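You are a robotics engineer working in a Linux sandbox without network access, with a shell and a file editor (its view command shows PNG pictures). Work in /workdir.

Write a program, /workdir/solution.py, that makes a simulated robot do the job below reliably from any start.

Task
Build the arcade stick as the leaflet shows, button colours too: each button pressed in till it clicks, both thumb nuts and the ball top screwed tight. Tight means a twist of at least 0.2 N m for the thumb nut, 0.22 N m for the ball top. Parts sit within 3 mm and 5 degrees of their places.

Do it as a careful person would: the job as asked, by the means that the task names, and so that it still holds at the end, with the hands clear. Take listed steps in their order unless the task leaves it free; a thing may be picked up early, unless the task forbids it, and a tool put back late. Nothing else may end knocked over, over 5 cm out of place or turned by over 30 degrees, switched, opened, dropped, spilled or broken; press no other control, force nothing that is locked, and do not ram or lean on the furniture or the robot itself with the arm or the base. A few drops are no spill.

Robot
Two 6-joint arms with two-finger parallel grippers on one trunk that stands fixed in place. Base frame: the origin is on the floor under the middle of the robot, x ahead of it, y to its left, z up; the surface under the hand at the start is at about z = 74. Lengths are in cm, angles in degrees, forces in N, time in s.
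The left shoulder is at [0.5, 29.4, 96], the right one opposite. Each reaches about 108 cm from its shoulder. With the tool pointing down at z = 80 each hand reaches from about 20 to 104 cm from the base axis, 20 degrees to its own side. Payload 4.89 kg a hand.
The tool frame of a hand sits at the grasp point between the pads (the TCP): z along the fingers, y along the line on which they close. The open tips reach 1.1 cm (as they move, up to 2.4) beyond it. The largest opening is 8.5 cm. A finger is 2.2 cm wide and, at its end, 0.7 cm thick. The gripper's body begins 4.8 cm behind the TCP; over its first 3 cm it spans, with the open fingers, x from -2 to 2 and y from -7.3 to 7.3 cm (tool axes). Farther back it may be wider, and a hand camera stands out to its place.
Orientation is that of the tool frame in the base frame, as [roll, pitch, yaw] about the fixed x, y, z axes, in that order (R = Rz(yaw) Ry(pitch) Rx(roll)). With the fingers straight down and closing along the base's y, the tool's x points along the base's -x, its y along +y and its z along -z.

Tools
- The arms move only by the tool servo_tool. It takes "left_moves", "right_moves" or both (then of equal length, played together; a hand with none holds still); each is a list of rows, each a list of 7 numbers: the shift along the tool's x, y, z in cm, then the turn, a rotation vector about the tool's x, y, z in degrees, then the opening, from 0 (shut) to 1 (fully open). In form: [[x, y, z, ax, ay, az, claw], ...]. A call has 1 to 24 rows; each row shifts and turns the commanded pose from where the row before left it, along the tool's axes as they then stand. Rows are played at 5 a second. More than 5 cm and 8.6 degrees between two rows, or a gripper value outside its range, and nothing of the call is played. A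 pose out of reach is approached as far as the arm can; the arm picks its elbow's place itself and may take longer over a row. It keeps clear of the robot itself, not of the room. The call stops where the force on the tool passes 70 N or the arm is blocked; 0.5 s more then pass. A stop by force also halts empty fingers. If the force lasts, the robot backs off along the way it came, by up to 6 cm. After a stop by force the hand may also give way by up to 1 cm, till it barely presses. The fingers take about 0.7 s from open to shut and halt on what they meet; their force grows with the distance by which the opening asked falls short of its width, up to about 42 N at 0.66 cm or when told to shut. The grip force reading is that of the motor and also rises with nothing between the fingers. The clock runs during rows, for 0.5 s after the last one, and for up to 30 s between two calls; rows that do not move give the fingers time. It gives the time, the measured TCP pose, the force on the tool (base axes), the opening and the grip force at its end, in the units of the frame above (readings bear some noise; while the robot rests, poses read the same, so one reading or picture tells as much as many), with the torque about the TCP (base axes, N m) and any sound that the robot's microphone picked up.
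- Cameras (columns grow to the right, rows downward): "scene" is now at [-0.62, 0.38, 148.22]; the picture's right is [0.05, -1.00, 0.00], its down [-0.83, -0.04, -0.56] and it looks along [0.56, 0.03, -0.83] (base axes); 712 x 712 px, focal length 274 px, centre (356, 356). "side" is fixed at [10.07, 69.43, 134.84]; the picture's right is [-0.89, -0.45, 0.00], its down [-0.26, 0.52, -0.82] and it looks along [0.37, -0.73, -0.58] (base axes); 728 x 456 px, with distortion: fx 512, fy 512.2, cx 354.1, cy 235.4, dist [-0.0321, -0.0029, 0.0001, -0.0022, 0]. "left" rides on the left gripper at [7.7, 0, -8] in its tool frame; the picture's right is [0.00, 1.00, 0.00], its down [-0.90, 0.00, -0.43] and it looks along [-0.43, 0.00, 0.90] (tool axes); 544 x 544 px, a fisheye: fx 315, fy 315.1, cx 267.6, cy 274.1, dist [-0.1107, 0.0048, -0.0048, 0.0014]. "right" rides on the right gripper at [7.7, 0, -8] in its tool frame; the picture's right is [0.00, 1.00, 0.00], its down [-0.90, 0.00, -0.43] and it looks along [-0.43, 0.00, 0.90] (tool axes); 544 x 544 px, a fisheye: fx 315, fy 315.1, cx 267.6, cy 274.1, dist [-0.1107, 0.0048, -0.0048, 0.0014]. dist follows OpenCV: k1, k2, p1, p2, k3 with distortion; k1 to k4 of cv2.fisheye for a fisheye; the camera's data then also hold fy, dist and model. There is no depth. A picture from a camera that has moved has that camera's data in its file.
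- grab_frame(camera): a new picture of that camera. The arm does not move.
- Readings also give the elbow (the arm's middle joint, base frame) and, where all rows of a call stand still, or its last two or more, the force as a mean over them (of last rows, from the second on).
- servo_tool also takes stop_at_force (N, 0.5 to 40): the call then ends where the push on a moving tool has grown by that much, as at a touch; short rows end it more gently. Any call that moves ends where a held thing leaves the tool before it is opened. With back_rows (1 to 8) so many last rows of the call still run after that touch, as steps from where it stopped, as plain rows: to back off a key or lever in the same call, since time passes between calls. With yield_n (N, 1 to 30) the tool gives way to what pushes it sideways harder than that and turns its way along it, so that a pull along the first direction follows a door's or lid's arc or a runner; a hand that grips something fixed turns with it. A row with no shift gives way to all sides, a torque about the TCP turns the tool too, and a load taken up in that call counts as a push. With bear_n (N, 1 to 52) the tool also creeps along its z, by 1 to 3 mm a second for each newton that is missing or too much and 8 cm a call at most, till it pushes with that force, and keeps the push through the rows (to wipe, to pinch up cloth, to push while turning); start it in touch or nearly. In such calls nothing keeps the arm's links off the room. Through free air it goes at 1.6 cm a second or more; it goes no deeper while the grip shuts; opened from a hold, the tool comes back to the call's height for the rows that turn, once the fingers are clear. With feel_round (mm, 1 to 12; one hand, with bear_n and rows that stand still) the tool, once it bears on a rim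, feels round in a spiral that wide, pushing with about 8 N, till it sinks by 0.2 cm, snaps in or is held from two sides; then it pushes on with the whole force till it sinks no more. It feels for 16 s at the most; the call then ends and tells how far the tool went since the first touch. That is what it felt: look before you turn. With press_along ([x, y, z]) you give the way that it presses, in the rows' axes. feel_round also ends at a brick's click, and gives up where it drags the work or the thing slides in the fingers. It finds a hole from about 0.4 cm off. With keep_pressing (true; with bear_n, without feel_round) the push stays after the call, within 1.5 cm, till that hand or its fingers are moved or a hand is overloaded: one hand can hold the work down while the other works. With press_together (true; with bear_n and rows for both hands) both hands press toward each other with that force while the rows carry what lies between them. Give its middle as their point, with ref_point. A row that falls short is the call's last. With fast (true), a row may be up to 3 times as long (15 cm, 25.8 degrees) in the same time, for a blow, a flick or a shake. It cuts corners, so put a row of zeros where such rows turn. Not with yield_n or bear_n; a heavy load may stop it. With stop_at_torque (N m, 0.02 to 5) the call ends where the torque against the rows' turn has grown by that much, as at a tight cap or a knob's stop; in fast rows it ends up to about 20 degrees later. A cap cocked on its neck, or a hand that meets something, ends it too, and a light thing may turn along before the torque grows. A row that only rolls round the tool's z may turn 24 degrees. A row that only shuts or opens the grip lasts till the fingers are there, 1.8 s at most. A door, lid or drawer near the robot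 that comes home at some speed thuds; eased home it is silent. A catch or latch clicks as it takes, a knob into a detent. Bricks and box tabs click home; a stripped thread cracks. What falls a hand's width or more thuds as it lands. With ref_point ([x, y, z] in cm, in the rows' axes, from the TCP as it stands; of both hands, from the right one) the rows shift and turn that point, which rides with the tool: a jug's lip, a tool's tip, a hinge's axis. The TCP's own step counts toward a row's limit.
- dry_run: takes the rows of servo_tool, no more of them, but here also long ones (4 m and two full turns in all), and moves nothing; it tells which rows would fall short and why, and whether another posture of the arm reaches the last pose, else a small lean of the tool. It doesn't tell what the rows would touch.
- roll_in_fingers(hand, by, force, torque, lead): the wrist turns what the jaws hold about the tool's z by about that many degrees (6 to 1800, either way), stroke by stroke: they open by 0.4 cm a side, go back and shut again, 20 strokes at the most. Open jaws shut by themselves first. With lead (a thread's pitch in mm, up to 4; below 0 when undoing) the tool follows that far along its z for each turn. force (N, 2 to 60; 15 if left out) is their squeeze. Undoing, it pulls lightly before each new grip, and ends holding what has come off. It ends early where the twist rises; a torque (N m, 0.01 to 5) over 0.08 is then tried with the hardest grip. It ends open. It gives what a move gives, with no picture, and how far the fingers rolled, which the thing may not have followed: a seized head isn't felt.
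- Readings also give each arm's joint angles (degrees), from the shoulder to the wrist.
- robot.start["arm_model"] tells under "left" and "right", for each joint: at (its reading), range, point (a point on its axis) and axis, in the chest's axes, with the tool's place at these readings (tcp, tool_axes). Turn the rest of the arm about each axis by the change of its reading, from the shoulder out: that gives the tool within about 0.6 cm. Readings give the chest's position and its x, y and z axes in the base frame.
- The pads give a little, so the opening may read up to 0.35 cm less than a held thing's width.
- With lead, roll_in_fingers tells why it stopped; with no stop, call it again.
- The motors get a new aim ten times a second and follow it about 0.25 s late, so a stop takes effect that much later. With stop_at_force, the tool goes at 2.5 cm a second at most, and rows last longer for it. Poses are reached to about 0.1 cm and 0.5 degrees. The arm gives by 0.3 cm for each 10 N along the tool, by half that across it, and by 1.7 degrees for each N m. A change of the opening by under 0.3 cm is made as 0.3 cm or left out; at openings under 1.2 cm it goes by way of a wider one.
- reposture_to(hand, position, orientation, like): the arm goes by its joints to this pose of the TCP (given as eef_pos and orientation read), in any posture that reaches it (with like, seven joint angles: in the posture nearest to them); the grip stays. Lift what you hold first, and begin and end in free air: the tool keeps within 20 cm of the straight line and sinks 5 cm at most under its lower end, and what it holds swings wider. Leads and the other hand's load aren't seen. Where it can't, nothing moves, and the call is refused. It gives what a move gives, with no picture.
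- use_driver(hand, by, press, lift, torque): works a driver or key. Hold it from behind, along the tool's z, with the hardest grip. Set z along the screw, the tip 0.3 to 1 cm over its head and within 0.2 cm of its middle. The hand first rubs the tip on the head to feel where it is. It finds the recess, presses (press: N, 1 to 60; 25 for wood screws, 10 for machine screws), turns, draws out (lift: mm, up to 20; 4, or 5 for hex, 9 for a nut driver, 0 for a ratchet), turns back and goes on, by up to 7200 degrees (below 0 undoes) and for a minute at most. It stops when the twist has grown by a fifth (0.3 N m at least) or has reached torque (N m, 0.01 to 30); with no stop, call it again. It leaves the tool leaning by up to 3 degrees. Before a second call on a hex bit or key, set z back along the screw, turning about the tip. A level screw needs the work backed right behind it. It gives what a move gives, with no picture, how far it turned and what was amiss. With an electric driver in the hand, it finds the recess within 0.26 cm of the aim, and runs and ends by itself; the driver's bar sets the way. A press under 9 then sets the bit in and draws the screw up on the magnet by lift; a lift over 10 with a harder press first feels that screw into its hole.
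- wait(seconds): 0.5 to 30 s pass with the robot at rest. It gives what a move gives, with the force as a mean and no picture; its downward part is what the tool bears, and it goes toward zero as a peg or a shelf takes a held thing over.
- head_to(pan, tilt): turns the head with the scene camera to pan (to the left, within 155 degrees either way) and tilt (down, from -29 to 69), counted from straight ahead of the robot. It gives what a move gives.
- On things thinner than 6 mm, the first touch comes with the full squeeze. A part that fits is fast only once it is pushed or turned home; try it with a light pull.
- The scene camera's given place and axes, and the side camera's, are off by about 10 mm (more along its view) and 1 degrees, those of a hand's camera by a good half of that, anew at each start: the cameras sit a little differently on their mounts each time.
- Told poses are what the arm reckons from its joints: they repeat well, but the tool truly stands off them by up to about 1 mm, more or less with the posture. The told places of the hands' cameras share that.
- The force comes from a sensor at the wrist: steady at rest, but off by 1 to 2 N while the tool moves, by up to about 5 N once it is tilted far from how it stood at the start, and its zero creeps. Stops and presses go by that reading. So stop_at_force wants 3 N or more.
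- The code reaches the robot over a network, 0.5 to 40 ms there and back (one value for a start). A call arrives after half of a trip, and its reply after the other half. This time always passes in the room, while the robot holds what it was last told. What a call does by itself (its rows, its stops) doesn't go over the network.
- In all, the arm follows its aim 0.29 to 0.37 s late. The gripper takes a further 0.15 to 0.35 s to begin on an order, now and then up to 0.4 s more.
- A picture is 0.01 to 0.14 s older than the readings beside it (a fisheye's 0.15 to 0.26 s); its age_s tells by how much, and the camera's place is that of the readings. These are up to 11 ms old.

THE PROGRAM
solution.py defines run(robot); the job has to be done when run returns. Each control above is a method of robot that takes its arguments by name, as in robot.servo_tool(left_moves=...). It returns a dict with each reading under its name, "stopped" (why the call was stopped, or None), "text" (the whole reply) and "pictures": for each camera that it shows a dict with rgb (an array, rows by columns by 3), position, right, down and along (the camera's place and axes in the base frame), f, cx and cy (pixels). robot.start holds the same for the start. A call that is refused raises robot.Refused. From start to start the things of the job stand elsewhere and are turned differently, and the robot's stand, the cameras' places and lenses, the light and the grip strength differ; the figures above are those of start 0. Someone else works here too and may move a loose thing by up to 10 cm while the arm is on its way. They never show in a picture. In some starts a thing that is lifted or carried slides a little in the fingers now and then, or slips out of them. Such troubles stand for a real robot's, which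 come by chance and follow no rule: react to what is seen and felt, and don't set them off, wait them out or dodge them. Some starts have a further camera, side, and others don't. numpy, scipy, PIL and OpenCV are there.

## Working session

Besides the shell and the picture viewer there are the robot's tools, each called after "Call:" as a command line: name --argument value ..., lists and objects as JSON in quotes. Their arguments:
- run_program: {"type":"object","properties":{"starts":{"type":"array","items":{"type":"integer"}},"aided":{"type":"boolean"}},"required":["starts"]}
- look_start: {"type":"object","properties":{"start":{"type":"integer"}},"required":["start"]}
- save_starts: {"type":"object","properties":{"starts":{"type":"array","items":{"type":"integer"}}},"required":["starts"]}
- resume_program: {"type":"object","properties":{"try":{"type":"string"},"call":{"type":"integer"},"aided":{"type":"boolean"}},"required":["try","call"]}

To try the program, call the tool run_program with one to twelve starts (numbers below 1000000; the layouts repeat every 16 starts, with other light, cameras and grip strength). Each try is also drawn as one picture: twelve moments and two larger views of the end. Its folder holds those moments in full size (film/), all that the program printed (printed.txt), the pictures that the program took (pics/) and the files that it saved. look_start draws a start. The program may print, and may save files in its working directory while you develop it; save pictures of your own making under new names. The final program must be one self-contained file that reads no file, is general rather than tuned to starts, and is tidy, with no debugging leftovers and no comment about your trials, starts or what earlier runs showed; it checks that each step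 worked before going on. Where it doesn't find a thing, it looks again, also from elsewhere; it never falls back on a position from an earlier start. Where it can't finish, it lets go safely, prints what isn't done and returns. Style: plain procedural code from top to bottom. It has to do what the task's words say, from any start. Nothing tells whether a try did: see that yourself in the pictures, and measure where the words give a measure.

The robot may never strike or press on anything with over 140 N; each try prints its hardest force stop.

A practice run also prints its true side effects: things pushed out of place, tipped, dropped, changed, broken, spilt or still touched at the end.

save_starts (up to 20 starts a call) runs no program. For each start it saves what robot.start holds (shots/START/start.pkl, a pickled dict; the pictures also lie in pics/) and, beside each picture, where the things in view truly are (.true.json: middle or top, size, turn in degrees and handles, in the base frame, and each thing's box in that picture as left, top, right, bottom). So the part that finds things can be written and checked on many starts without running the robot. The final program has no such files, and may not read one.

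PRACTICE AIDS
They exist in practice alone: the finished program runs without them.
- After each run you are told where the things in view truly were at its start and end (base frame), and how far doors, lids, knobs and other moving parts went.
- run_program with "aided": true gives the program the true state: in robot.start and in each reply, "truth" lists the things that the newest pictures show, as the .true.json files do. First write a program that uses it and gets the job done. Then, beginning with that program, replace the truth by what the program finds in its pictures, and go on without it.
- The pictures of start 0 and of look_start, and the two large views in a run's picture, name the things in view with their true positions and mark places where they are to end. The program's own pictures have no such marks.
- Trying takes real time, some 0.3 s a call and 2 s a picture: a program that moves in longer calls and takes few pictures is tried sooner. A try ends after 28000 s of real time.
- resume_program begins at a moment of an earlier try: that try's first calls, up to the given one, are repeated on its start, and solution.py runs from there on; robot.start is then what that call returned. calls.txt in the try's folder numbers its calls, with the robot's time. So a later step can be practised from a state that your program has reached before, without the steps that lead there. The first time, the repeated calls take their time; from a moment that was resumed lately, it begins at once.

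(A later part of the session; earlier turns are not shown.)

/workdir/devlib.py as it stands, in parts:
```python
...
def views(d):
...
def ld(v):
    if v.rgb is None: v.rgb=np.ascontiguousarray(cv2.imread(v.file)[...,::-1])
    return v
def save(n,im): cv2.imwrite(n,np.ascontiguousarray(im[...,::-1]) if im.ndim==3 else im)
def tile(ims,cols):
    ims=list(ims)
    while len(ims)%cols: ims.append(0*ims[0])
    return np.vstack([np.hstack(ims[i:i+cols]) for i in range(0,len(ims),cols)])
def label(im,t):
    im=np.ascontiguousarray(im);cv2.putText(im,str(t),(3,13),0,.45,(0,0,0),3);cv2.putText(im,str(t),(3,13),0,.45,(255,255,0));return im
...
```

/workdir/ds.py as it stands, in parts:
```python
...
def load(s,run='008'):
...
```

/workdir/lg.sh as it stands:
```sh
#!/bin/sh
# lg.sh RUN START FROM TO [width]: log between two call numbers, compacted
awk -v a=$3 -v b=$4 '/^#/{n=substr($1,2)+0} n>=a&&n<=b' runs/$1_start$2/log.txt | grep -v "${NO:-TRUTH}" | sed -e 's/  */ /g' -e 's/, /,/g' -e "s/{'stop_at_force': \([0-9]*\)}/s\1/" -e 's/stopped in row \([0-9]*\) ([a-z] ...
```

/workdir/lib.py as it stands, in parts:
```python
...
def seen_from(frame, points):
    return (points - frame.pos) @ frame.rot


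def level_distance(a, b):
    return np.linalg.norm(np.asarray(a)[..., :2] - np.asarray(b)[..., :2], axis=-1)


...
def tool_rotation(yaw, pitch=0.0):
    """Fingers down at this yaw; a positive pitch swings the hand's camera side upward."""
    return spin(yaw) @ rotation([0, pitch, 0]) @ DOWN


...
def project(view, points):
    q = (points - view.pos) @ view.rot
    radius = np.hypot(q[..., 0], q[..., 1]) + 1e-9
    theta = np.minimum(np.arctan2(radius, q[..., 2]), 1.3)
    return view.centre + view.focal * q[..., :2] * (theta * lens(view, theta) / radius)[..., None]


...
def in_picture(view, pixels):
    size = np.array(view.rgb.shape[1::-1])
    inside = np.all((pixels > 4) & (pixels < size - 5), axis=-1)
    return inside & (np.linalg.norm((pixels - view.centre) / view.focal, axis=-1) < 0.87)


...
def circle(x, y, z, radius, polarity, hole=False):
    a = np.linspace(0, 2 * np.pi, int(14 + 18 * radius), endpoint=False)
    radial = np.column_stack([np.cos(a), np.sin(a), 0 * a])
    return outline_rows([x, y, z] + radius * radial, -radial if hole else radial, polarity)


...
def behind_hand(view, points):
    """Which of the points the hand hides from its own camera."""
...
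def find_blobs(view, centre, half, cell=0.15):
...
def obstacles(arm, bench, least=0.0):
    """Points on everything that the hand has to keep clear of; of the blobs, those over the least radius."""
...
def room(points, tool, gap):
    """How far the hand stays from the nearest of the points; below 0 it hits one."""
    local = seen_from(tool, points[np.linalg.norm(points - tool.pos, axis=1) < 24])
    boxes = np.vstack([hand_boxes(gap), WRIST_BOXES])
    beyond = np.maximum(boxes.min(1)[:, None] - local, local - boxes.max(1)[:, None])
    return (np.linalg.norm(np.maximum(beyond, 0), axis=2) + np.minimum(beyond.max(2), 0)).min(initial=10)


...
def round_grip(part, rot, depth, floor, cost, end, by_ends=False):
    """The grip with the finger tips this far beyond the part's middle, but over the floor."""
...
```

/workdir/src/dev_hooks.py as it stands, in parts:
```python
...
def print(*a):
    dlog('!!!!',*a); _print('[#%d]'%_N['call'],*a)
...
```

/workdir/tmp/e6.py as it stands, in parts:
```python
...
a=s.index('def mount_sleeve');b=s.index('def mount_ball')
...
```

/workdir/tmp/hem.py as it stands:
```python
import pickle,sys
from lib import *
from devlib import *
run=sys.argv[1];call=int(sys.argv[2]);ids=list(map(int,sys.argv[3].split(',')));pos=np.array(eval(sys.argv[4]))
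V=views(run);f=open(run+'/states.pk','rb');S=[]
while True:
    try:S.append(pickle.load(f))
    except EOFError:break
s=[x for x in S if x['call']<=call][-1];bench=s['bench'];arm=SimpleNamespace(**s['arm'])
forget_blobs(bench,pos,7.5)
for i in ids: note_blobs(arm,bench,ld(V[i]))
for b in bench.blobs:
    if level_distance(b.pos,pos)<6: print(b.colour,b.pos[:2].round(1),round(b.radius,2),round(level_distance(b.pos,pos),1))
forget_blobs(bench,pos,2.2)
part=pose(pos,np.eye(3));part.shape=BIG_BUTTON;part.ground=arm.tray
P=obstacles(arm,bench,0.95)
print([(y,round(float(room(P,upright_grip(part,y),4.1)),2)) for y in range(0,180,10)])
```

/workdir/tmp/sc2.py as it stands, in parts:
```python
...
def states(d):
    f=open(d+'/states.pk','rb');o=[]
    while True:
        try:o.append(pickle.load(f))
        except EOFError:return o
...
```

Call:
run_program --starts '[174,177,178,179,180,181,182,184,186,188]' --aided true

```text
start 174: the program ran to its end; ended at 1499 s after 655 calls; force stops 0; side effects: none; picture: runs/037_start174/film.png
truly, at the start (base frame, cm): encoder board middle [35.0, 8.5, 75.2], turned -90.0 degrees; lever unit middle [35.0, 19.5, 78.6], turned -90.0 degrees; top panel middle [46.5, 35.5, 76.6], turned 0.0 degrees; shaft sleeve middle [30.2, -14.8, 76.2], turned 129.0 degrees; dust washer middle [39.2, -21.5, 75.7], turned -90.0 degrees; thumb nut middle [39.5, 8.7, 75.3], turned -7.0 degrees; thumb nut middle [28.0, 7.8, 75.1], turned 56.0 degrees; ball top middle [29.5, -1.5, 76.3], turned 68.0 degrees; blue arcade button middle [51.6, -15.0, 76.0], turned -90.0 degrees; blue arcade button middle [30.2, -24.5, 76.0], turned 125.0 degrees; red arcade button middle [57.6, -6.0, 76.0], turned 2.0 degrees; red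 arcade button middle [57.5, -14.1, 76.0], turned 12.0 degrees; yellow arcade button middle [56.2, -29.3, 76.0], turned -26.0 degrees; yellow arcade button middle [39.4, -2.7, 76.0], turned -34.0 degrees; green arcade button middle [51.6, -21.5, 76.0], turned -90.0 degrees; green arcade button middle [38.2, -8.7, 76.0], turned 85.0 degrees
truly, at the end (base frame, cm): encoder board middle [51.0, 6.0, 76.4], turned -90.0 degrees; lever unit middle [50.5, 17.5, 79.3], turned -89.0 degrees; top panel middle [50.9, 10.0, 79.5], turned -90.0 degrees; shaft sleeve middle [50.4, 17.6, 80.8], turned 129.0 degrees; dust washer middle [50.4, 17.6, 79.8], turned -100.0 degrees; thumb nut middle [44.7, 20.8, 80.4], turned -42.0 degrees; thumb nut middle [57.2, -0.8, 80.4], turned 66.0 degrees; ball top middle [50.5, 17.5, 84.0], turned 146.0 degrees; blue arcade button middle [47.0, 11.8, 79.1], turned -112.0 degrees; blue arcade button middle [50.9, 11.8, 79.1], turned 102.0 degrees; red arcade button middle [48.4, 8.0, 79.1], turned -81.0 degrees; red arcade button middle [52.3, 8.0, 79.1], turned -9.0 degrees; yellow arcade button middle [48.4, 4.2, 79.1], turned -79.0 degrees; yellow arcade button middle [52.3, 4.2, 79.1], turned -63.0 degrees; green arcade button middle [51.5, 0.4, 79.1], turned -99.0 degrees; green arcade button middle [47.6, 0.4, 79.1], turned 56.0 degrees
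[#65] encoder board: the fingers did not shut on the encoder board
[#655] The arcade stick is built.
[#655] cpu 84 s, real 2600 s

start 177: the program ran to its end; ended at 1591 s after 700 calls; force stops 0; side effects: none; picture: runs/037_start177/film.png
truly, at the start (base frame, cm): encoder board middle [35.0, -1.5, 75.2], turned -90.0 degrees; lever unit middle [37.8, 8.1, 78.6], turned -157.0 degrees; top panel middle [46.5, 25.5, 76.6], turned 0.0 degrees; shaft sleeve middle [39.4, -2.4, 76.2], turned 143.0 degrees; dust washer middle [39.2, -31.5, 75.7], turned -90.0 degrees; thumb nut middle [40.5, -5.9, 75.3], turned 93.0 degrees; thumb nut middle [29.0, -17.1, 75.3], turned 99.0 degrees; ball top middle [38.0, -14.5, 76.3], turned 12.0 degrees; blue arcade button middle [51.6, -25.0, 76.0], turned -90.0 degrees; blue arcade button middle [33.3, -30.0, 76.0], turned -145.0 degrees; red arcade button middle [60.6, -16.9, 76.0], turned -117.0 degrees; red arcade button middle [52.5, -18.6, 76.0], turned -100.0 degrees; yellow arcade button middle [59.1, -38.5, 76.0], turned 44.0 degrees; yellow arcade button middle [43.8, -20.6, 76.0], turned -163.0 degrees; green arcade button middle [51.6, -31.5, 76.0], turned -90.0 degrees; green arcade button middle [57.8, -25.0, 76.0], turned -90.0 degrees
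truly, at the end (base frame, cm): encoder board middle [51.0, -3.9, 76.4], turned -90.0 degrees; lever unit middle [50.5, 7.5, 79.3], turned -90.0 degrees; top panel middle [51.0, 0.0, 79.5], turned -90.0 degrees; shaft sleeve middle [50.5, 7.4, 80.8], turned 134.0 degrees; dust washer middle [50.5, 7.4, 79.8], turned -90.0 degrees; thumb nut middle [44.7, 10.8, 80.4], turned 109.0 degrees; thumb nut middle [57.3, -10.8, 80.4], turned 53.0 degrees; ball top middle [50.5, 7.5, 84.0], turned 96.0 degrees; blue arcade button middle [47.1, 1.8, 79.1], turned -90.0 degrees; blue arcade button middle [51.0, 1.8, 79.1], turned -118.0 degrees; red arcade button middle [48.5, -2.0, 79.1], turned -107.0 degrees; red arcade button middle [52.4, -2.0, 79.1], turned -154.0 degrees; yellow arcade button middle [48.4, -5.8, 79.1], turned 9.0 degrees; yellow arcade button middle [52.3, -5.8, 79.1], turned -171.0 degrees; green arcade button middle [47.6, -9.6, 79.1], turned -90.0 degrees; green arcade button middle [51.5, -9.6, 79.1], turned -91.0 degrees
[#150] thumb nut: a finger met something beside the thumb nut
[#160] thumb nut: a finger met something beside the thumb nut
[#700] The arcade stick is built.
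[#700] cpu 118 s, real 2774 s

start 178: the program ran to its end; ended at 1530 s after 1152 calls; force stops 0; side effects: none; picture: runs/037_start178/film.png
truly, at the start (base frame, cm): encoder board middle [43.5, 9.0, 75.2], turned -110.0 degrees; lever unit middle [43.3, 21.3, 78.6], turned 75.0 degrees; top panel middle [51.5, 35.5, 76.6], turned 0.0 degrees; shaft sleeve middle [31.9, -12.0, 74.6], turned -86.0 degrees; dust washer middle [44.2, -21.5, 75.7], turned -90.0 degrees; thumb nut middle [32.9, -6.3, 75.0], turned 36.0 degrees; thumb nut middle [37.0, -1.0, 75.3], turned -90.0 degrees; ball top middle [34.4, -20.1, 76.3], turned -110.0 degrees; blue arcade button middle [45.4, -15.0, 76.0], turned 88.0 degrees; blue arcade button middle [41.9, -31.2, 75.7], turned 172.0 degrees; red arcade button middle [60.9, -11.7, 76.0], turned 163.0 degrees; red arcade button middle [34.7, 6.2, 76.0], turned -167.0 degrees; yellow arcade button middle [68.8, -28.0, 75.6], turned -125.0 degrees; yellow arcade button middle [48.6, -6.8, 76.0], turned -95.0 degrees; green arcade button middle [56.6, -18.8, 76.0], turned -15.0 degrees; green arcade button middle [54.0, -12.8, 76.0], turned -117.0 degrees
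truly, at the end (base frame, cm): encoder board middle [56.0, 6.0, 76.4], turned -90.0 degrees; lever unit middle [55.5, 17.5, 79.3], turned 90.0 degrees; top panel middle [56.0, 10.0, 79.5], turned -90.0 degrees; shaft sleeve middle [31.9, -12.0, 74.6], turned -86.0 degrees; dust washer middle [44.2, -21.5, 75.7], turned -90.0 degrees; thumb nut middle [62.3, -0.8, 80.4], turned 42.0 degrees; thumb nut middle [49.7, 20.8, 80.4], turned -148.0 degrees; ball top middle [34.6, -20.0, 76.3], turned -109.0 degrees; blue arcade button middle [56.0, 11.8, 79.1], turned 64.0 degrees; blue arcade button middle [52.1, 11.8, 79.1], turned 166.0 degrees; red arcade button middle [57.4, 8.0, 79.1], turned 142.0 degrees; red arcade button middle [53.5, 8.0, 79.1], turned 143.0 degrees; yellow arcade button middle [75.7, -15.9, 75.6], turned 178.0 degrees; yellow arcade button middle [57.4, 4.2, 79.1], turned -146.0 degrees; green arcade button middle [56.5, 0.4, 79.1], turned -28.0 degrees; green arcade button middle [54.0, -12.8, 76.0], turned -117.0 degrees
[#474] yellow button: the button slipped out of the fingers
[#574] yellow button: no yellow button was found
[#672] yellow button: no yellow button was found
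[#770] yellow button: no yellow button was found
[#863] yellow button: no yellow button was found
[#956] yellow button: no yellow button was found
[#1054] yellow button: no yellow button was found
[#1152] yellow button: no yellow button was found
[#1152] Not done: yellow button, green button, check the buttons, shaft sleeve, dust washer, ball top, clear the way
[#1152] cpu 136 s, real 2931 s

start 179: the program ran to its end; ended at 1462 s after 687 calls; force stops 0; side effects: none; picture: runs/037_start179/film.png
truly, at the start (base frame, cm): encoder board middle [30.0, 3.5, 75.2], turned -90.0 degrees; lever unit middle [25.9, 14.8, 78.6], turned -172.0 degrees; top panel middle [41.5, 30.5, 76.6], turned 0.0 degrees; shaft sleeve middle [23.7, 1.8, 76.2], turned 135.0 degrees; dust washer middle [34.2, -26.5, 75.7], turned -90.0 degrees; thumb nut middle [29.7, -7.7, 75.3], turned -89.0 degrees; thumb nut middle [34.9, 1.9, 75.3], turned 10.0 degrees; ball top middle [24.6, -13.4, 76.3], turned -144.0 degrees; blue arcade button middle [40.1, -20.1, 76.0], turned -9.0 degrees; blue arcade button middle [28.3, -29.6, 76.0], turned 6.0 degrees; red arcade button middle [52.8, -13.5, 76.0], turned -90.0 degrees; red arcade button middle [24.5, -4.2, 76.0], turned -89.0 degrees; yellow arcade button middle [60.0, -26.7, 75.4], turned 12.0 degrees; yellow arcade button middle [40.4, -13.5, 76.0], turned -90.0 degrees; green arcade button middle [46.9, -23.0, 76.0], turned -130.0 degrees; green arcade button middle [52.8, -20.0, 76.0], turned -90.0 degrees
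truly, at the end (base frame, cm): encoder board middle [46.0, 1.1, 76.4], turned -90.0 degrees; lever unit middle [45.5, 12.5, 79.3], turned -179.0 degrees; top panel middle [46.0, 5.0, 79.5], turned -91.0 degrees; shaft sleeve middle [45.5, 12.5, 80.8], turned 72.0 degrees; dust washer middle [45.5, 12.5, 79.8], turned -90.0 degrees; thumb nut middle [52.3, -5.8, 80.4], turned -150.0 degrees; thumb nut middle [39.7, 15.8, 80.4], turned -21.0 degrees; ball top middle [45.5, 12.5, 84.0], turned -62.0 degrees; blue arcade button middle [46.0, 6.8, 79.1], turned -21.0 degrees; blue arcade button middle [42.1, 6.8, 79.1], turned 44.0 degrees; red arcade button middle [43.5, 3.0, 79.1], turned -136.0 degrees; red arcade button middle [47.4, 3.0, 79.1], turned -136.0 degrees; yellow arcade button middle [43.5, -0.8, 79.1], turned 8.0 degrees; yellow arcade button middle [47.4, -0.8, 79.1], turned -129.0 degrees; green arcade button middle [46.5, -4.6, 79.1], turned -136.0 degrees; green arcade button middle [42.6, -4.6, 79.1], turned -103.0 degrees
[#687] The arcade stick is built.
[#687] cpu 80 s, real 2650 s

start 180: the program ran to its end; ended at 1525 s after 649 calls; force stops 0; side effects: none; picture: runs/037_start180/film.png
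truly, at the start (base frame, cm): encoder board middle [40.0, 3.5, 75.2], turned -90.0 degrees; lever unit middle [43.5, 11.8, 78.6], turned -9.0 degrees; top panel middle [51.5, 30.5, 76.6], turned 0.0 degrees; shaft sleeve middle [35.7, -0.8, 76.2], turned -177.0 degrees; dust washer middle [44.2, -26.5, 75.7], turned -90.0 degrees; thumb nut middle [45.1, -0.3, 75.3], turned -160.0 degrees; thumb nut middle [32.9, -5.5, 75.0], turned -67.0 degrees; ball top middle [34.0, -21.3, 76.3], turned -63.0 degrees; blue arcade button middle [56.6, -20.0, 76.0], turned -90.0 degrees; blue arcade button middle [50.4, -26.5, 76.0], turned -90.0 degrees; red arcade button middle [64.8, -12.0, 76.0], turned 148.0 degrees; red arcade button middle [50.4, -20.0, 76.0], turned -90.0 degrees; yellow arcade button middle [63.7, -32.2, 76.0], turned -14.0 degrees; yellow arcade button middle [50.4, -13.5, 76.0], turned -90.0 degrees; green arcade button middle [56.6, -26.5, 76.0], turned -90.0 degrees; green arcade button middle [34.7, -15.4, 76.0], turned 162.0 degrees
truly, at the end (base frame, cm): encoder board middle [56.0, 1.0, 76.4], turned -90.0 degrees; lever unit middle [55.5, 12.5, 79.3], turned 1.0 degrees; top panel middle [56.0, 5.1, 79.5], turned -91.0 degrees; shaft sleeve middle [55.5, 12.5, 80.8], turned 144.0 degrees; dust washer middle [55.5, 12.5, 79.8], turned -90.0 degrees; thumb nut middle [49.7, 15.8, 80.4], turned 170.0 degrees; thumb nut middle [62.3, -5.8, 80.4], turned -49.0 degrees; ball top middle [55.5, 12.5, 84.0], turned 27.0 degrees; blue arcade button middle [52.1, 6.9, 79.1], turned -98.0 degrees; blue arcade button middle [56.0, 6.9, 79.1], turned -90.0 degrees; red arcade button middle [57.4, 3.0, 79.1], turned 177.0 degrees; red arcade button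 middle [53.5, 3.1, 79.1], turned -99.0 degrees; yellow arcade button middle [53.4, -0.7, 79.1], turned -60.0 degrees; yellow arcade button middle [57.3, -0.8, 79.1], turned -137.0 degrees; green arcade button middle [52.6, -4.5, 79.1], turned -90.0 degrees; green arcade button middle [56.5, -4.5, 79.1], turned 141.0 degrees
[#649] The arcade stick is built.
[#649] cpu 87 s, real 2556 s

start 181: the program ran to its end; ended at 1422 s after 639 calls; force stops 0; side effects: none; picture: runs/037_start181/film.png
truly, at the start (base frame, cm): encoder board middle [48.0, 7.0, 75.2], turned -93.0 degrees; lever unit middle [50.0, 19.5, 78.6], turned -90.0 degrees; top panel middle [61.5, 35.5, 76.6], turned 0.0 degrees; shaft sleeve middle [54.7, 10.4, 76.2], turned 63.0 degrees; dust washer middle [54.2, -21.5, 75.7], turned -90.0 degrees; thumb nut middle [49.1, -1.0, 75.3], turned 57.0 degrees; thumb nut middle [42.6, 4.6, 74.8], turned -88.0 degrees; ball top middle [44.7, -14.8, 76.3], turned 122.0 degrees; blue arcade button middle [66.6, -15.0, 76.0], turned -90.0 degrees; blue arcade button middle [47.7, -25.5, 76.0], turned 140.0 degrees; red arcade button middle [70.1, -5.9, 76.0], turned -178.0 degrees; red arcade button middle [52.1, -14.6, 76.0], turned 103.0 degrees; yellow arcade button middle [82.2, -22.5, 75.4], turned 136.0 degrees; yellow arcade button middle [60.4, -8.5, 76.0], turned -90.0 degrees; green arcade button middle [66.6, -21.5, 76.0], turned -90.0 degrees; green arcade button middle [76.1, -12.0, 76.0], turned 103.0 degrees
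truly, at the end (base frame, cm): encoder board middle [66.0, 6.0, 76.4], turned -90.0 degrees; lever unit middle [65.5, 17.5, 79.3], turned -89.0 degrees; top panel middle [66.0, 10.0, 79.5], turned -90.0 degrees; shaft sleeve middle [65.5, 17.5, 80.8], turned 50.0 degrees; dust washer middle [65.5, 17.5, 79.8], turned -104.0 degrees; thumb nut middle [72.3, -0.8, 80.4], turned 2.0 degrees; thumb nut middle [59.7, 20.8, 80.4], turned -158.0 degrees; ball top middle [65.5, 17.5, 84.0], turned -152.0 degrees; blue arcade button middle [66.0, 11.8, 79.1], turned -100.0 degrees; blue arcade button middle [62.1, 11.8, 79.1], turned 135.0 degrees; red arcade button middle [67.4, 8.0, 79.1], turned 98.0 degrees; red arcade button middle [63.5, 8.0, 79.1], turned 80.0 degrees; yellow arcade button middle [63.4, 4.2, 79.1], turned 134.0 degrees; yellow arcade button middle [67.3, 4.2, 79.1], turned -135.0 degrees; green arcade button middle [62.6, 0.4, 79.1], turned -100.0 degrees; green arcade button middle [66.5, 0.4, 79.1], turned 93.0 degrees
[#639] The arcade stick is built.
[#639] cpu 74 s, real 2535 s

start 182: the program ran to its end; ended at 1453 s after 643 calls; force stops 0; side effects: none; picture: runs/037_start182/film.png
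truly, at the start (base frame, cm): encoder board middle [40.0, 8.5, 75.2], turned -90.0 degrees; lever unit middle [41.8, 16.9, 78.6], turned 79.0 degrees; top panel middle [51.5, 35.5, 76.6], turned 0.0 degrees; shaft sleeve middle [44.1, 5.1, 76.2], turned 72.0 degrees; dust washer middle [44.2, -21.5, 75.7], turned -90.0 degrees; thumb nut middle [33.8, 3.5, 75.3], turned -33.0 degrees; thumb nut middle [35.3, -5.0, 75.3], turned -118.0 degrees; ball top middle [37.3, -12.9, 76.3], turned -171.0 degrees; blue arcade button middle [56.6, -15.0, 76.0], turned -90.0 degrees; blue arcade button middle [43.1, -28.6, 76.0], turned -67.0 degrees; red arcade button middle [64.5, -9.7, 76.0], turned -173.0 degrees; red arcade button middle [50.4, -15.0, 76.0], turned -90.0 degrees; yellow arcade button middle [65.9, -22.4, 76.0], turned 86.0 degrees; yellow arcade button middle [50.4, -8.5, 76.0], turned -90.0 degrees; green arcade button middle [56.6, -21.5, 76.0], turned -90.0 degrees; green arcade button middle [62.8, -15.0, 76.0], turned -90.0 degrees
truly, at the end (base frame, cm): encoder board middle [56.0, 6.0, 76.4], turned -90.0 degrees; lever unit middle [55.5, 17.5, 79.3], turned -179.0 degrees; top panel middle [56.0, 9.9, 79.5], turned -91.0 degrees; shaft sleeve middle [55.5, 17.4, 80.8], turned 31.0 degrees; dust washer middle [55.6, 17.5, 79.8], turned -104.0 degrees; thumb nut middle [49.7, 20.8, 80.4], turned -103.0 degrees; thumb nut middle [62.3, -0.8, 80.4], turned 161.0 degrees; ball top middle [55.5, 17.5, 84.0], turned -133.0 degrees; blue arcade button middle [56.0, 11.7, 79.1], turned -100.0 degrees; blue arcade button middle [52.1, 11.8, 79.1], turned -101.0 degrees; red arcade button middle [57.4, 7.9, 79.1], turned 170.0 degrees; red arcade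 button middle [53.5, 8.0, 79.1], turned -111.0 degrees; yellow arcade button middle [53.4, 4.2, 79.1], turned 26.0 degrees; yellow arcade button middle [57.3, 4.1, 79.1], turned -136.0 degrees; green arcade button middle [56.5, 0.3, 79.1], turned -100.0 degrees; green arcade button middle [52.6, 0.4, 79.1], turned -62.0 degrees
[#441] green button: the button sits askew in the fingers
[#643] The arcade stick is built.
[#643] cpu 80 s, real 2554 s

start 184: the program ran to its end; ended at 1644 s after 744 calls; force stops 0; side effects: none; picture: runs/037_start184/film.png
truly, at the start (base frame, cm): encoder board middle [30.3, 7.1, 75.2], turned 96.0 degrees; lever unit middle [25.6, 22.2, 78.6], turned -33.0 degrees; top panel middle [41.5, 35.5, 76.6], turned 0.0 degrees; shaft sleeve middle [58.2, -0.1, 74.6], turned -100.0 degrees; dust washer middle [34.2, -21.5, 75.7], turned -90.0 degrees; thumb nut middle [40.5, -5.6, 75.3], turned -41.0 degrees; thumb nut middle [29.0, -0.3, 75.3], turned -161.0 degrees; ball top middle [24.7, -12.3, 76.3], turned 135.0 degrees; blue arcade button middle [46.6, -15.0, 76.0], turned -90.0 degrees; blue arcade button middle [23.7, -21.8, 76.0], turned 103.0 degrees; red arcade button middle [40.8, -11.3, 76.0], turned 101.0 degrees; red arcade button middle [40.8, -16.4, 76.0], turned -176.0 degrees; yellow arcade button middle [55.4, -21.6, 76.0], turned 145.0 degrees; yellow arcade button middle [22.5, 7.2, 75.8], turned 95.0 degrees; green arcade button middle [46.6, -21.5, 76.0], turned -90.0 degrees; green arcade button middle [57.5, -15.4, 75.8], turned 165.0 degrees
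truly, at the end (base frame, cm): encoder board middle [46.0, 6.0, 76.4], turned -90.0 degrees; lever unit middle [45.5, 17.5, 79.3], turned 1.0 degrees; top panel middle [45.9, 9.9, 79.5], turned -90.0 degrees; shaft sleeve middle [45.5, 17.5, 80.8], turned 61.0 degrees; dust washer middle [45.5, 17.4, 79.8], turned -100.0 degrees; thumb nut middle [39.7, 20.8, 80.4], turned -155.0 degrees; thumb nut middle [52.2, -0.8, 80.4], turned 132.0 degrees; ball top middle [45.5, 17.5, 84.0], turned -119.0 degrees; blue arcade button middle [45.9, 11.7, 79.1], turned -110.0 degrees; blue arcade button middle [42.0, 11.8, 79.1], turned 62.0 degrees; red arcade button middle [47.3, 7.9, 79.1], turned 45.0 degrees; red arcade button middle [43.4, 8.0, 79.1], turned 166.0 degrees; yellow arcade button middle [43.4, 4.2, 79.1], turned 136.0 degrees; yellow arcade button middle [47.3, 4.1, 79.1], turned 136.0 degrees; green arcade button middle [42.6, 0.4, 79.1], turned -98.0 degrees; green arcade button middle [46.5, 0.3, 79.1], turned -148.0 degrees
[#744] The arcade stick is built.
[#744] cpu 99 s, real 2786 s

start 186: the program ran to its end; ended at 1630 s after 754 calls; force stops 0; side effects: none; picture: runs/037_start186/film.png
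truly, at the start (base frame, cm): encoder board middle [30.0, 8.5, 75.2], turned -90.0 degrees; lever unit middle [26.1, 17.5, 78.6], turned -31.0 degrees; top panel middle [41.5, 35.5, 76.6], turned 0.0 degrees; shaft sleeve middle [25.8, 8.2, 76.2], turned -32.0 degrees; dust washer middle [34.2, -21.5, 75.7], turned -90.0 degrees; thumb nut middle [22.6, -4.8, 74.9], turned -149.0 degrees; thumb nut middle [27.8, -4.2, 75.3], turned -123.0 degrees; ball top middle [28.0, -15.0, 76.6], turned -90.0 degrees; blue arcade button middle [46.6, -15.0, 76.0], turned -90.0 degrees; blue arcade button middle [46.9, -29.6, 76.0], turned 13.0 degrees; red arcade button middle [51.7, -9.2, 76.0], turned -47.0 degrees; red arcade button middle [40.4, -15.0, 76.0], turned -90.0 degrees; yellow arcade button middle [62.1, -20.1, 75.4], turned -180.0 degrees; yellow arcade button middle [40.4, -8.5, 76.0], turned -90.0 degrees; green arcade button middle [46.6, -21.5, 76.0], turned -90.0 degrees; green arcade button middle [52.8, -15.0, 76.0], turned -90.0 degrees
truly, at the end (base frame, cm): encoder board middle [45.9, 6.0, 76.4], turned -90.0 degrees; lever unit middle [45.5, 17.5, 79.3], turned 1.0 degrees; top panel middle [45.9, 10.0, 79.5], turned -90.0 degrees; shaft sleeve middle [45.5, 17.5, 80.8], turned -78.0 degrees; dust washer middle [45.5, 17.4, 79.8], turned -103.0 degrees; thumb nut middle [52.2, -0.8, 80.4], turned -145.0 degrees; thumb nut middle [39.7, 20.8, 80.4], turned 149.0 degrees; ball top middle [45.5, 17.5, 84.0], turned -9.0 degrees; blue arcade button middle [46.0, 11.8, 79.1], turned -111.0 degrees; blue arcade button middle [42.1, 11.8, 79.1], turned -10.0 degrees; red arcade button middle [43.4, 8.0, 79.1], turned -100.0 degrees; red arcade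 button middle [47.3, 8.0, 79.1], turned -137.0 degrees; yellow arcade button middle [43.4, 4.2, 79.1], turned 171.0 degrees; yellow arcade button middle [47.3, 4.2, 79.1], turned -137.0 degrees; green arcade button middle [46.5, 0.4, 79.1], turned -100.0 degrees; green arcade button middle [42.6, 0.4, 79.1], turned -110.0 degrees
[#353] white button: the fingers did not shut on the small button
[#754] The arcade stick is built.
[#754] cpu 99 s, real 2778 s

start 188: the program ran to its end; ended at 1502 s after 674 calls; force stops 0; side effects: none; picture: runs/037_start188/film.png
truly, at the start (base frame, cm): encoder board middle [40.0, 8.5, 75.2], turned -90.0 degrees; lever unit middle [37.0, 18.3, 78.6], turned -69.0 degrees; top panel middle [51.5, 35.5, 76.6], turned 0.0 degrees; shaft sleeve middle [32.8, 9.4, 75.6], turned 115.0 degrees; dust washer middle [44.2, -21.5, 75.7], turned -90.0 degrees; thumb nut middle [33.0, -7.5, 75.0], turned 164.0 degrees; thumb nut middle [38.8, 1.5, 75.3], turned 175.0 degrees; ball top middle [34.8, -13.1, 76.3], turned -109.0 degrees; blue arcade button middle [56.6, -15.0, 76.0], turned -90.0 degrees; blue arcade button middle [31.2, -20.0, 75.6], turned -96.0 degrees; red arcade button middle [64.3, -6.0, 76.0], turned 156.0 degrees; red arcade button middle [50.4, -15.0, 76.0], turned -90.0 degrees; yellow arcade button middle [72.3, -21.0, 75.4], turned -122.0 degrees; yellow arcade button middle [49.8, -6.6, 76.0], turned -99.0 degrees; green arcade button middle [56.6, -21.5, 76.0], turned -90.0 degrees; green arcade button middle [65.7, -13.0, 76.0], turned 60.0 degrees
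truly, at the end (base frame, cm): encoder board middle [56.0, 6.1, 76.4], turned -90.0 degrees; lever unit middle [55.5, 17.6, 79.3], turned -89.0 degrees; top panel middle [56.0, 10.0, 79.5], turned -90.0 degrees; shaft sleeve middle [55.5, 17.5, 80.8], turned 80.0 degrees; dust washer middle [55.5, 17.5, 79.8], turned -103.0 degrees; thumb nut middle [62.3, -0.8, 80.4], turned -176.0 degrees; thumb nut middle [49.7, 20.9, 80.4], turned 126.0 degrees; ball top middle [55.5, 17.6, 84.0], turned 2.0 degrees; blue arcade button middle [52.1, 11.9, 79.1], turned -101.0 degrees; blue arcade button middle [56.0, 11.8, 79.1], turned -46.0 degrees; red arcade button middle [53.5, 8.1, 79.1], turned -166.0 degrees; red arcade button middle [57.4, 8.0, 79.1], turned -109.0 degrees; yellow arcade button middle [53.5, 4.3, 79.1], turned -136.0 degrees; yellow arcade button middle [57.4, 4.2, 79.1], turned -172.0 degrees; green arcade button middle [52.6, 0.5, 79.1], turned -99.0 degrees; green arcade button middle [56.5, 0.4, 79.1], turned 45.0 degrees
[#674] The arcade stick is built.
[#674] cpu 89 s, real 2590 s
```

```bash
cd /workdir && NO=XX ./lg.sh 037 178 466 520 200 | grep -v "dry\|look_closely\|survey" | sed 's/TRUTH.*\(yellow \[[67][^;]*\).*/T \1/' | grep -v TRUTH | head -30; grep "find_leaflet" runs/037_start178/log.txt; ./lg.sh 037 177 142 175 160 | grep -E "recog|choose|TOUCH|!!!!"; ./lg.sh 028 145 130 175 160 | grep -E "recog|choose|TOUCH|!!!!" | head -4
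```

```text
 = recognise <find_round want yellow near [ 68.8 -28.1]: yellow button [68.94,-27.96,75.51] rv[-4.7,76.8,4.2] sup 0.76 n142 tilt 77 2.6s
 = choose_grip <stand_up [68.94,-27.96,77.54] rv[120.5,133.7,0.0] gap 4.2 room 0.95 cost 1.8
#470 1034 R move<travel<grasp [68.99,-27.95,85.6] y95 g 4.2 0.0 
#471 1038 R feel_down<grasp<stand_up s5 [69.01,-27.97,77.64] y95 Tz 0.02 g 4.2 0.2 
#472 1040 R set_gap<grasp<stand_up [69.0,-27.97,77.63] y95 g 2.96 37.7 
 T yellow [69.0,-28.0,75.6] y-120 t83
 = work_spot <stand_up (array([38.40170697,0.16689142,74.6290265 ]),np.float64(89.57985913360913))
#474 1043 R move<travel<carry [64.43,-23.82,85.55] y135 g 0.0 28.6 stopped in row 9 (right hand): the held thing left the tool; the commanded pose is now the measured one
 T yellow [72.8,-20.6,75.6] y-80 t82
!!!! yellow button: the button slipped out of the fingers
#475 1045 R set_gap<release<recover [64.41,-23.79,85.56] y135 g 0.8 0.2 
 T yellow [75.7,-15.9,75.6] y178 t82
#476 1046 R move<release<recover [64.42,-23.8,89.56] y135 g 0.8 0.0 
#476 STEP mount_button ['yellow',(5.8,-2.5)]
 = recognise <find_round want yellow near [ 64.4 -23.8]: None 2.3s
        = find_leaflet <survey [[27.3, 16.6, -5.3], [-19.9, 31.0, 21.9]] 0.7s
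 = recognise <find_round want yellow near [40.4 -5.9]: yellow thumb nut [40.56,-5.91,75.32] rv[-0.0,0.0,0.0] sup 0.80 n152 tilt 0 2.3s
 = choose_grip <fetch_round [40.56,-5.91,77.51] rv[0.0,180.0,0.0] gap 4.0 room -0.43 cost 0.0 1.4s
#150 195 R feel_down<grasp<fetch_round s5 [40.66,-5.89,79.44] y-180 Tz 0.02 g 3.99 0.0 TOUCH15
!!!! thumb nut: a finger met something beside the thumb nut
 = recognise <find_round want yellow near [40.5 -6. ]: yellow thumb nut [40.57,-5.91,75.29] rv[-0.0,0.0,0.0] sup 0.79 n151 tilt 0 2.6s
 = choose_grip <stand_up [40.57,-5.91,77.51] rv[126.9,-127.6,-0.0] gap 4.0 room -0.56 cost 0.0 1.8s
#160 210 R feel_down<grasp<stand_up s5 [40.62,-5.82,82.0] y-90 Tz 0.02 g 3.99 0.1 TOUCH10
!!!! thumb nut: a finger met something beside the thumb nut
 = recognise <find_round want yellow near [40.5 -6. ]: yellow thumb nut [40.55,-5.93,75.29] rv[-0.0,0.0,0.0] sup 0.79 n150 tilt 0 2.3s
 = choose_grip <stand_up [40.55,-5.93,77.51] rv[-0.5,-180.0,0.0] gap 4.0 room -0.43 cost 0.0 2.4s
#174 238 R feel_down<put_down<stand_up s3 [33.6,4.04,77.53] y-90 Tz 0.02 g 2.61 38.6 TOUCH10
#151 208 R feel_down<touch_height<calibrate s3 [49.74,-0.1,82.08] y-164 g 0.0 24.2 TOUCH12
 = recognise <find_round want yellow near [40.4 -6. ]: yellow thumb nut [40.54,-5.91,75.16] rv[-0.0,0.0,0.0] sup 0.82 n149 tilt 0 1.3s
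 = choose_grip <fetch_round [40.54,-5.91,77.4] rv[15.7,179.3,0.0] gap 4.0 room -0.27 cost 0.0
```

```bash
cd /workdir && ids=$(./lg.sh 037 177 142 172 160 | grep -o "pic [0-9]*" | cut -d' ' -f2 | tr '\n' ' '); echo $ids; set -- $ids; python3 devlib.py runs/037_start177 2 1.3 130,170,430,420 $1 $2 $5 $6; sed -i 's/^part=pose(pos,np.eye(3));part.shape=BIG_BUTTON/part=pose(pos,np.eye(3));part.shape=NUT/; s/,4.1))/,3.3))/; s/forget_blobs(bench,pos,2.2)/forget_blobs(bench,pos,1.8)/; s/range(0,180,10)/range(0,360,20)/' tmp/hem.py; ./py tmp/hem.py runs/037_start177 145 $1,$2 "[40.56,-5.91,75.32]"; ./lg.sh 037 177 160 174 160 | grep grasp
```

```text
39 40 41 42 43 44
yellow [40.4 -5.8] 1.22 0.2
grey [40.4 -6. ] 1.34 0.2
black [39.9 -2.2] 0.62 3.7
black [39.4 -4.5] 0.46 1.8
yellow [40.7 -6.4] 0.86 0.5
white [40.5 -5.8] 1.24 0.1
grey [40.5 -6. ] 1.43 0.1
black [39.5 -2.7] 0.66 3.4
[(0, 0.52), (20, -0.72), (40, -0.88), (60, -0.88), (80, -0.88), (100, -0.88), (120, -0.88), (140, -0.88), (160, -0.75), (180, 0.52), (200, -0.72), (220, -0.88), (240, -0.88), (260, -0.88), (280, -0.88), (300, -0.88), (320, -0.88), (340, -0.75)]
#160 210 R feel_down<grasp<stand_up s5 [40.62,-5.82,82.0] y-90 Tz 0.02 g 3.99 0.1 TOUCH10
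#169 224 R move<travel<grasp [40.58,-5.91,85.71] y179 Tz 0.03 g 3.96 0.0 
#170 228 R feel_down<grasp<stand_up s5 [40.58,-5.96,77.51] y179 Tz 0.03 g 3.96 0.1 
#171 229 R set_gap<grasp<stand_up [40.59,-5.95,77.52] y179 Tz 0.04 g 2.61 38.8 
```

View /workdir/tmp/a.png

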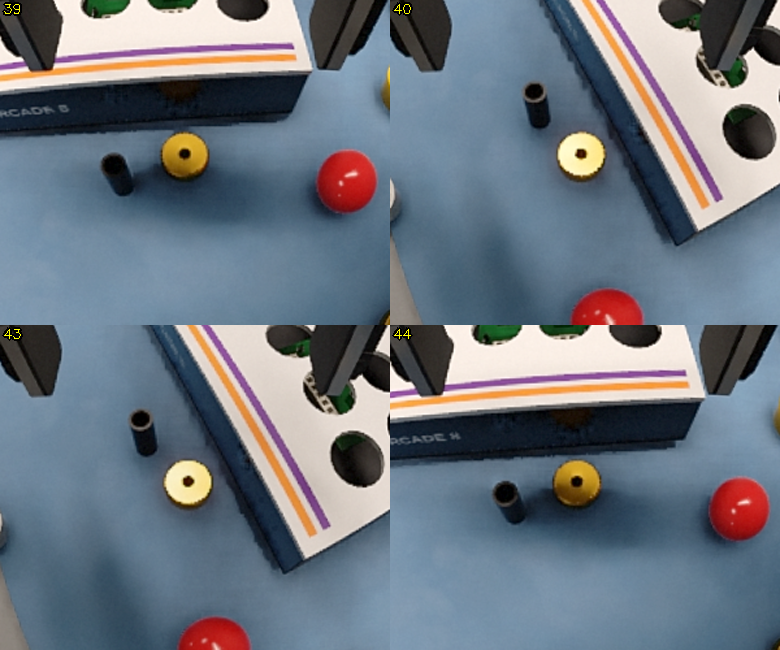

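```bash
cd /workdir && cat >> tmp/hem.py <<'E'
P=obstacles(arm,bench)
r=[]
for pitch in (0,18,30):
  for gap in (3.3,4.0):
    c=[(round(float(room(P,round_grip(part,tool_rotation(y,pitch),.25,arm.tray+.12,0,0),gap)),2),y) for y in range(0,360,5)]
    print(pitch,gap,sorted(c)[::-1][:4])
E
./py tmp/hem.py runs/037_start177 145 39,40 "[40.56,-5.91,75.32]" | tail -6
cat > tmp/nf.py <<'E'
import pickle,sys
from lib import *
from devlib import *
run='runs/037_start178';V=views(run);f=open(run+'/states.pk','rb');S=[]
while True:
    try:S.append(pickle.load(f))
    except EOFError:break
s=[x for x in S if x['call']<=476][-1];bench=s['bench'];arm=SimpleNamespace(**s['arm'])
p=np.array([75.7,-15.9,75.6]);print(seen_from(bench.case,p), level_distance(bench.leaflet,p).min())
ims=[]
for i,v in V.items():
    if i>85 and i<125 and 'survey' in v.where and in_picture(v,project(v,p)) and level_distance(v.tool.pos,p)<19:
        ld(v); bl=[(b.colour,b.pos[:2].round(1).tolist(),round(b.radius,1),round(float(level_distance(bench.leaflet,b.pos).min()),1)) for b in find_blobs(v,np.array([*v.tool.pos[:2],arm.tray+1.5]),21) if level_distance(b.pos,p)<3]
        print(i,v.tool.pos.round(0),bool(behind_hand(v,p[None])[0]),bl); im=v.rgb.copy(); cv2.circle(im,tuple(project(v,p).astype(int).tolist()),22,(255,0,255),1); ims.append(label(cv2.resize(im[::-1,::-1],(380,380)),i))
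save('tmp/a.png',tile(ims[:3],3))
E
./py tmp/nf.py
```

```text
0 3.3 [(-0.15, 350), (-0.15, 170), (-0.32, 180), (-0.32, 0)]
0 4.0 [(-0.34, 350), (-0.34, 170), (-0.39, 355), (-0.39, 175)]
18 3.3 [(-0.22, 210), (-0.24, 150), (-0.32, 205), (-0.33, 200)]
18 4.0 [(-0.36, 150), (-0.38, 205), (-0.4, 155), (-0.45, 210)]
30 3.3 [(-0.03, 210), (-0.07, 215), (-0.09, 205), (-0.15, 200)]
30 4.0 [(-0.1, 210), (-0.12, 215), (-0.12, 205), (-0.2, 200)]
[25.79295944 19.91510517 -3.7290265 ] 0.16308144838165597Traceback (most recent call last):
  File "/workdir/tmp/nf.py", line 12, in <module>
    if i>85 and i<125 and 'survey' in v.where and in_picture(v,project(v,p)) and level_distance(v.tool.pos,p)<19:
                                                  ~~~~~~~~~~^^^^^^^^^^^^^^^^
  File "/workdir/lib.py", line 363, in in_picture
    size = np.array(view.rgb.shape[1::-1])
                    ^^^^^^^^^^^^^^
AttributeError: 'NoneType' object has no attribute 'shape'
```

View /workdir/tmp/a.png

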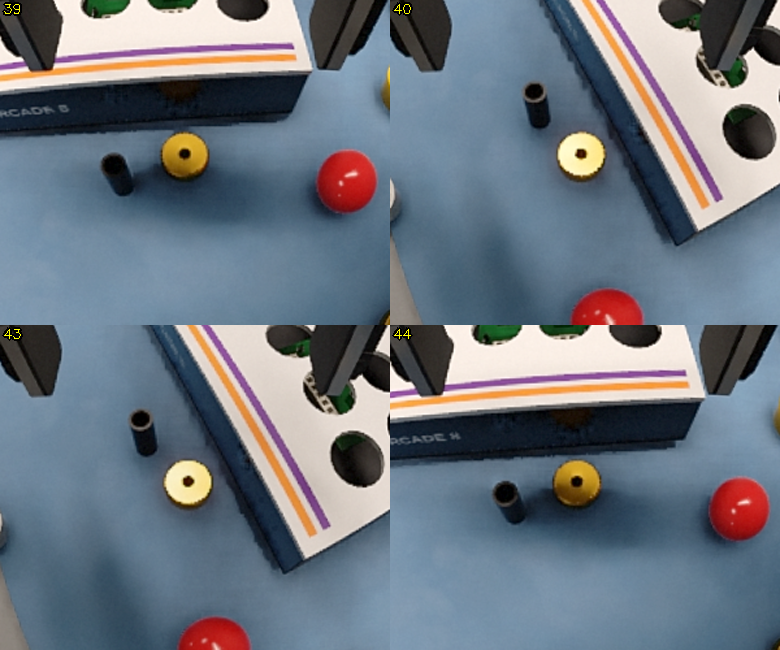

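```bash
cd /workdir && for f in runs/029_*/log.txt runs/03[27]_*/log.txt; do grep -v "dry\|TRUTH" $f | grep -A8 "choose_grip <stand_up.*cost \(1\.[89]\|2\.[0-9]\)" | grep -E "choose_grip|set_gap<grasp|carry|!!!!" | sed -e 's/  */ /g' -e 's/.*choose_grip <stand_up \(\[[^]]*\]\).* gap/G \1/' -e 's/.*set_gap<grasp.* g /shut /' -e 's/.*carry.* g /carry /' | cut -c1-60 | tr '\n' '|' | sed "s|^|$(dirname $f | cut -c6-) |; s|$|\n|"; done | cut -c1-330; grep -v "dry\|TRUTH" runs/029_start162/log.txt | grep -B1 -A1 "choose_grip <stand_up \[68" | cut -c1-170; cat runs/037_start178/printed.txt | head -3; grep -h "fit_held" runs/037_start178/log.txt | sed 's/.* d\[/[/; s/ [0-9.]*s$//' | tr '\n' ' '
```

```text
037_start178 G [68.94, -27.96, 77.54] 4.2 room 0.95 cost 1.8 0.3s|shut 2.96 37.7 |carry 0.0 28.6 stopped in row 9 (right hand): the held thing|!!!! yellow button: the button slipped out of the fingers|
        = recognise <find_round want yellow near [ 68.7 -28.1]: yellow button [68.86, -28.05, 75.61] rv[-4.8, 78.3, 4.3] sup 0.71 n135 tilt 78 2.2s
        = choose_grip <stand_up [68.86, -28.05, 77.29] rv[9.6, -179.7, -0.0] gap 4.8 room 4.00 cost 1.0 0.2s
#464 1012/1251 R move<travel<grasp  [68.86, -28.02, 85.63] [180.0, 0.2, -174.1] F [0.0, -0.1, 0.1] Tz 0.01 g 4.84 0.1 
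[#474] yellow button: the button slipped out of the fingers
[#574] yellow button: no yellow button was found
[#672] yellow button: no yellow button was found
[-0.04, -0.06, -0.0] [-0.02, -0.0, -0.02] [-0.02, -0.14, -0.0] [0.01, 0.0, -0.0] [0.0, -0.03, 0.03] [-0.03, -0.03, -0.02] [0.04, -0.01, -0.02] [-0.02, -0.03, -0.01] [0.02, -0.02, -0.02] [-0.0, 0.01, 0.05] [-0.05, -0.01, 0.02] [0.05, -0.0, 0.05] [0.0, -0.04, 0.04] [0.0, -0.04, 0.04] [-0.01, 0.01, 0.02] 
```

```bash
cd /workdir && cat > tmp/hem2.py <<'E'
import pickle,sys,re
from lib import *
from devlib import *
for run,pat in [('037_start178','68.9'),('028_start130','68.8'),('028_start130','32.8'),('028_start136','58.1'),('029_start156','32.8')]:
    L=open('runs/'+run+'/log.txt').read().split('\n')
    k=[i for i,l in enumerate(L) if 'choose_grip <stand_up ['+pat in l][0]
    ids=[int(m.group(1)) for l in L[k-8:k] for m in [re.search(r'pic (\d+)',l)] if m][-2:]
    rec=[l for l in L[k-4:k] if 'recognise' in l][-1]; pos=np.array(eval(re.search(r': [a-z ]+(\[[^]]*\])',rec).group(1)))
    V=views('runs/'+run); s=pickle.load(open('runs/'+run+'/states.pk','rb'));print(run,rec.split(': ')[-1][:40],rec.split('tilt')[-1])
    for i in ids:
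        v=ld(V[i]); print('   ',[(b.colour,(b.pos-pos)[:2].round(1).tolist(),round(float(b.radius),1)) for b in find_blobs(v,np.array([*v.tool.pos[:2],v.tray+1.5]),21) if level_distance(b.pos,pos)<5])
E
./py tmp/hem2.py
```

```text
037_start178 yellow button [68.94, -27.96, 75.51] rv[  77 2.6s
    [('yellow', [-0.1, 0.0], 1.6)]
    [('yellow', [-0.2, -0.2], 1.6), ('black', [-0.6, -2.2], 0.6)]
028_start130 yellow button [68.85, -27.96, 75.57] rv[  83 2.1s
    [('yellow', [-0.2, 0.0], 1.6)]
    [('yellow', [-0.1, -0.1], 1.6), ('black', [-0.6, -2.2], 0.6)]
028_start130 yellow thumb nut [32.83, -6.32, 75.05] r  36 2.0s
    [('yellow', [-0.6, 0.0], 1.1), ('white', [-1.3, -2.7], 1.1)]
    [('yellow', [-0.2, -0.3], 1.1), ('black', [-0.2, -1.7], 0.5)]
028_start136 black sleeve [58.15, -0.02, 74.58] rv[8.  90 1.5s
    [('yellow', [-4.9, -0.9], 1.7), ('white', [-1.3, -2.2], 1.0), ('black', [0.3, -0.3], 0.7), ('black', [-1.5, 0.0], 0.6)]
    [('black', [-0.9, -0.7], 0.6), ('black', [0.6, -0.9], 0.5)]
029_start156 yellow thumb nut [32.82, -7.57, 75.11] r  37 1.9s
    [('yellow', [-0.5, -0.0], 1.1), ('white', [-1.1, -3.0], 0.9)]
    [('yellow', [-0.1, -0.2], 1.1), ('black', [-0.6, -0.4], 0.6)]
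```

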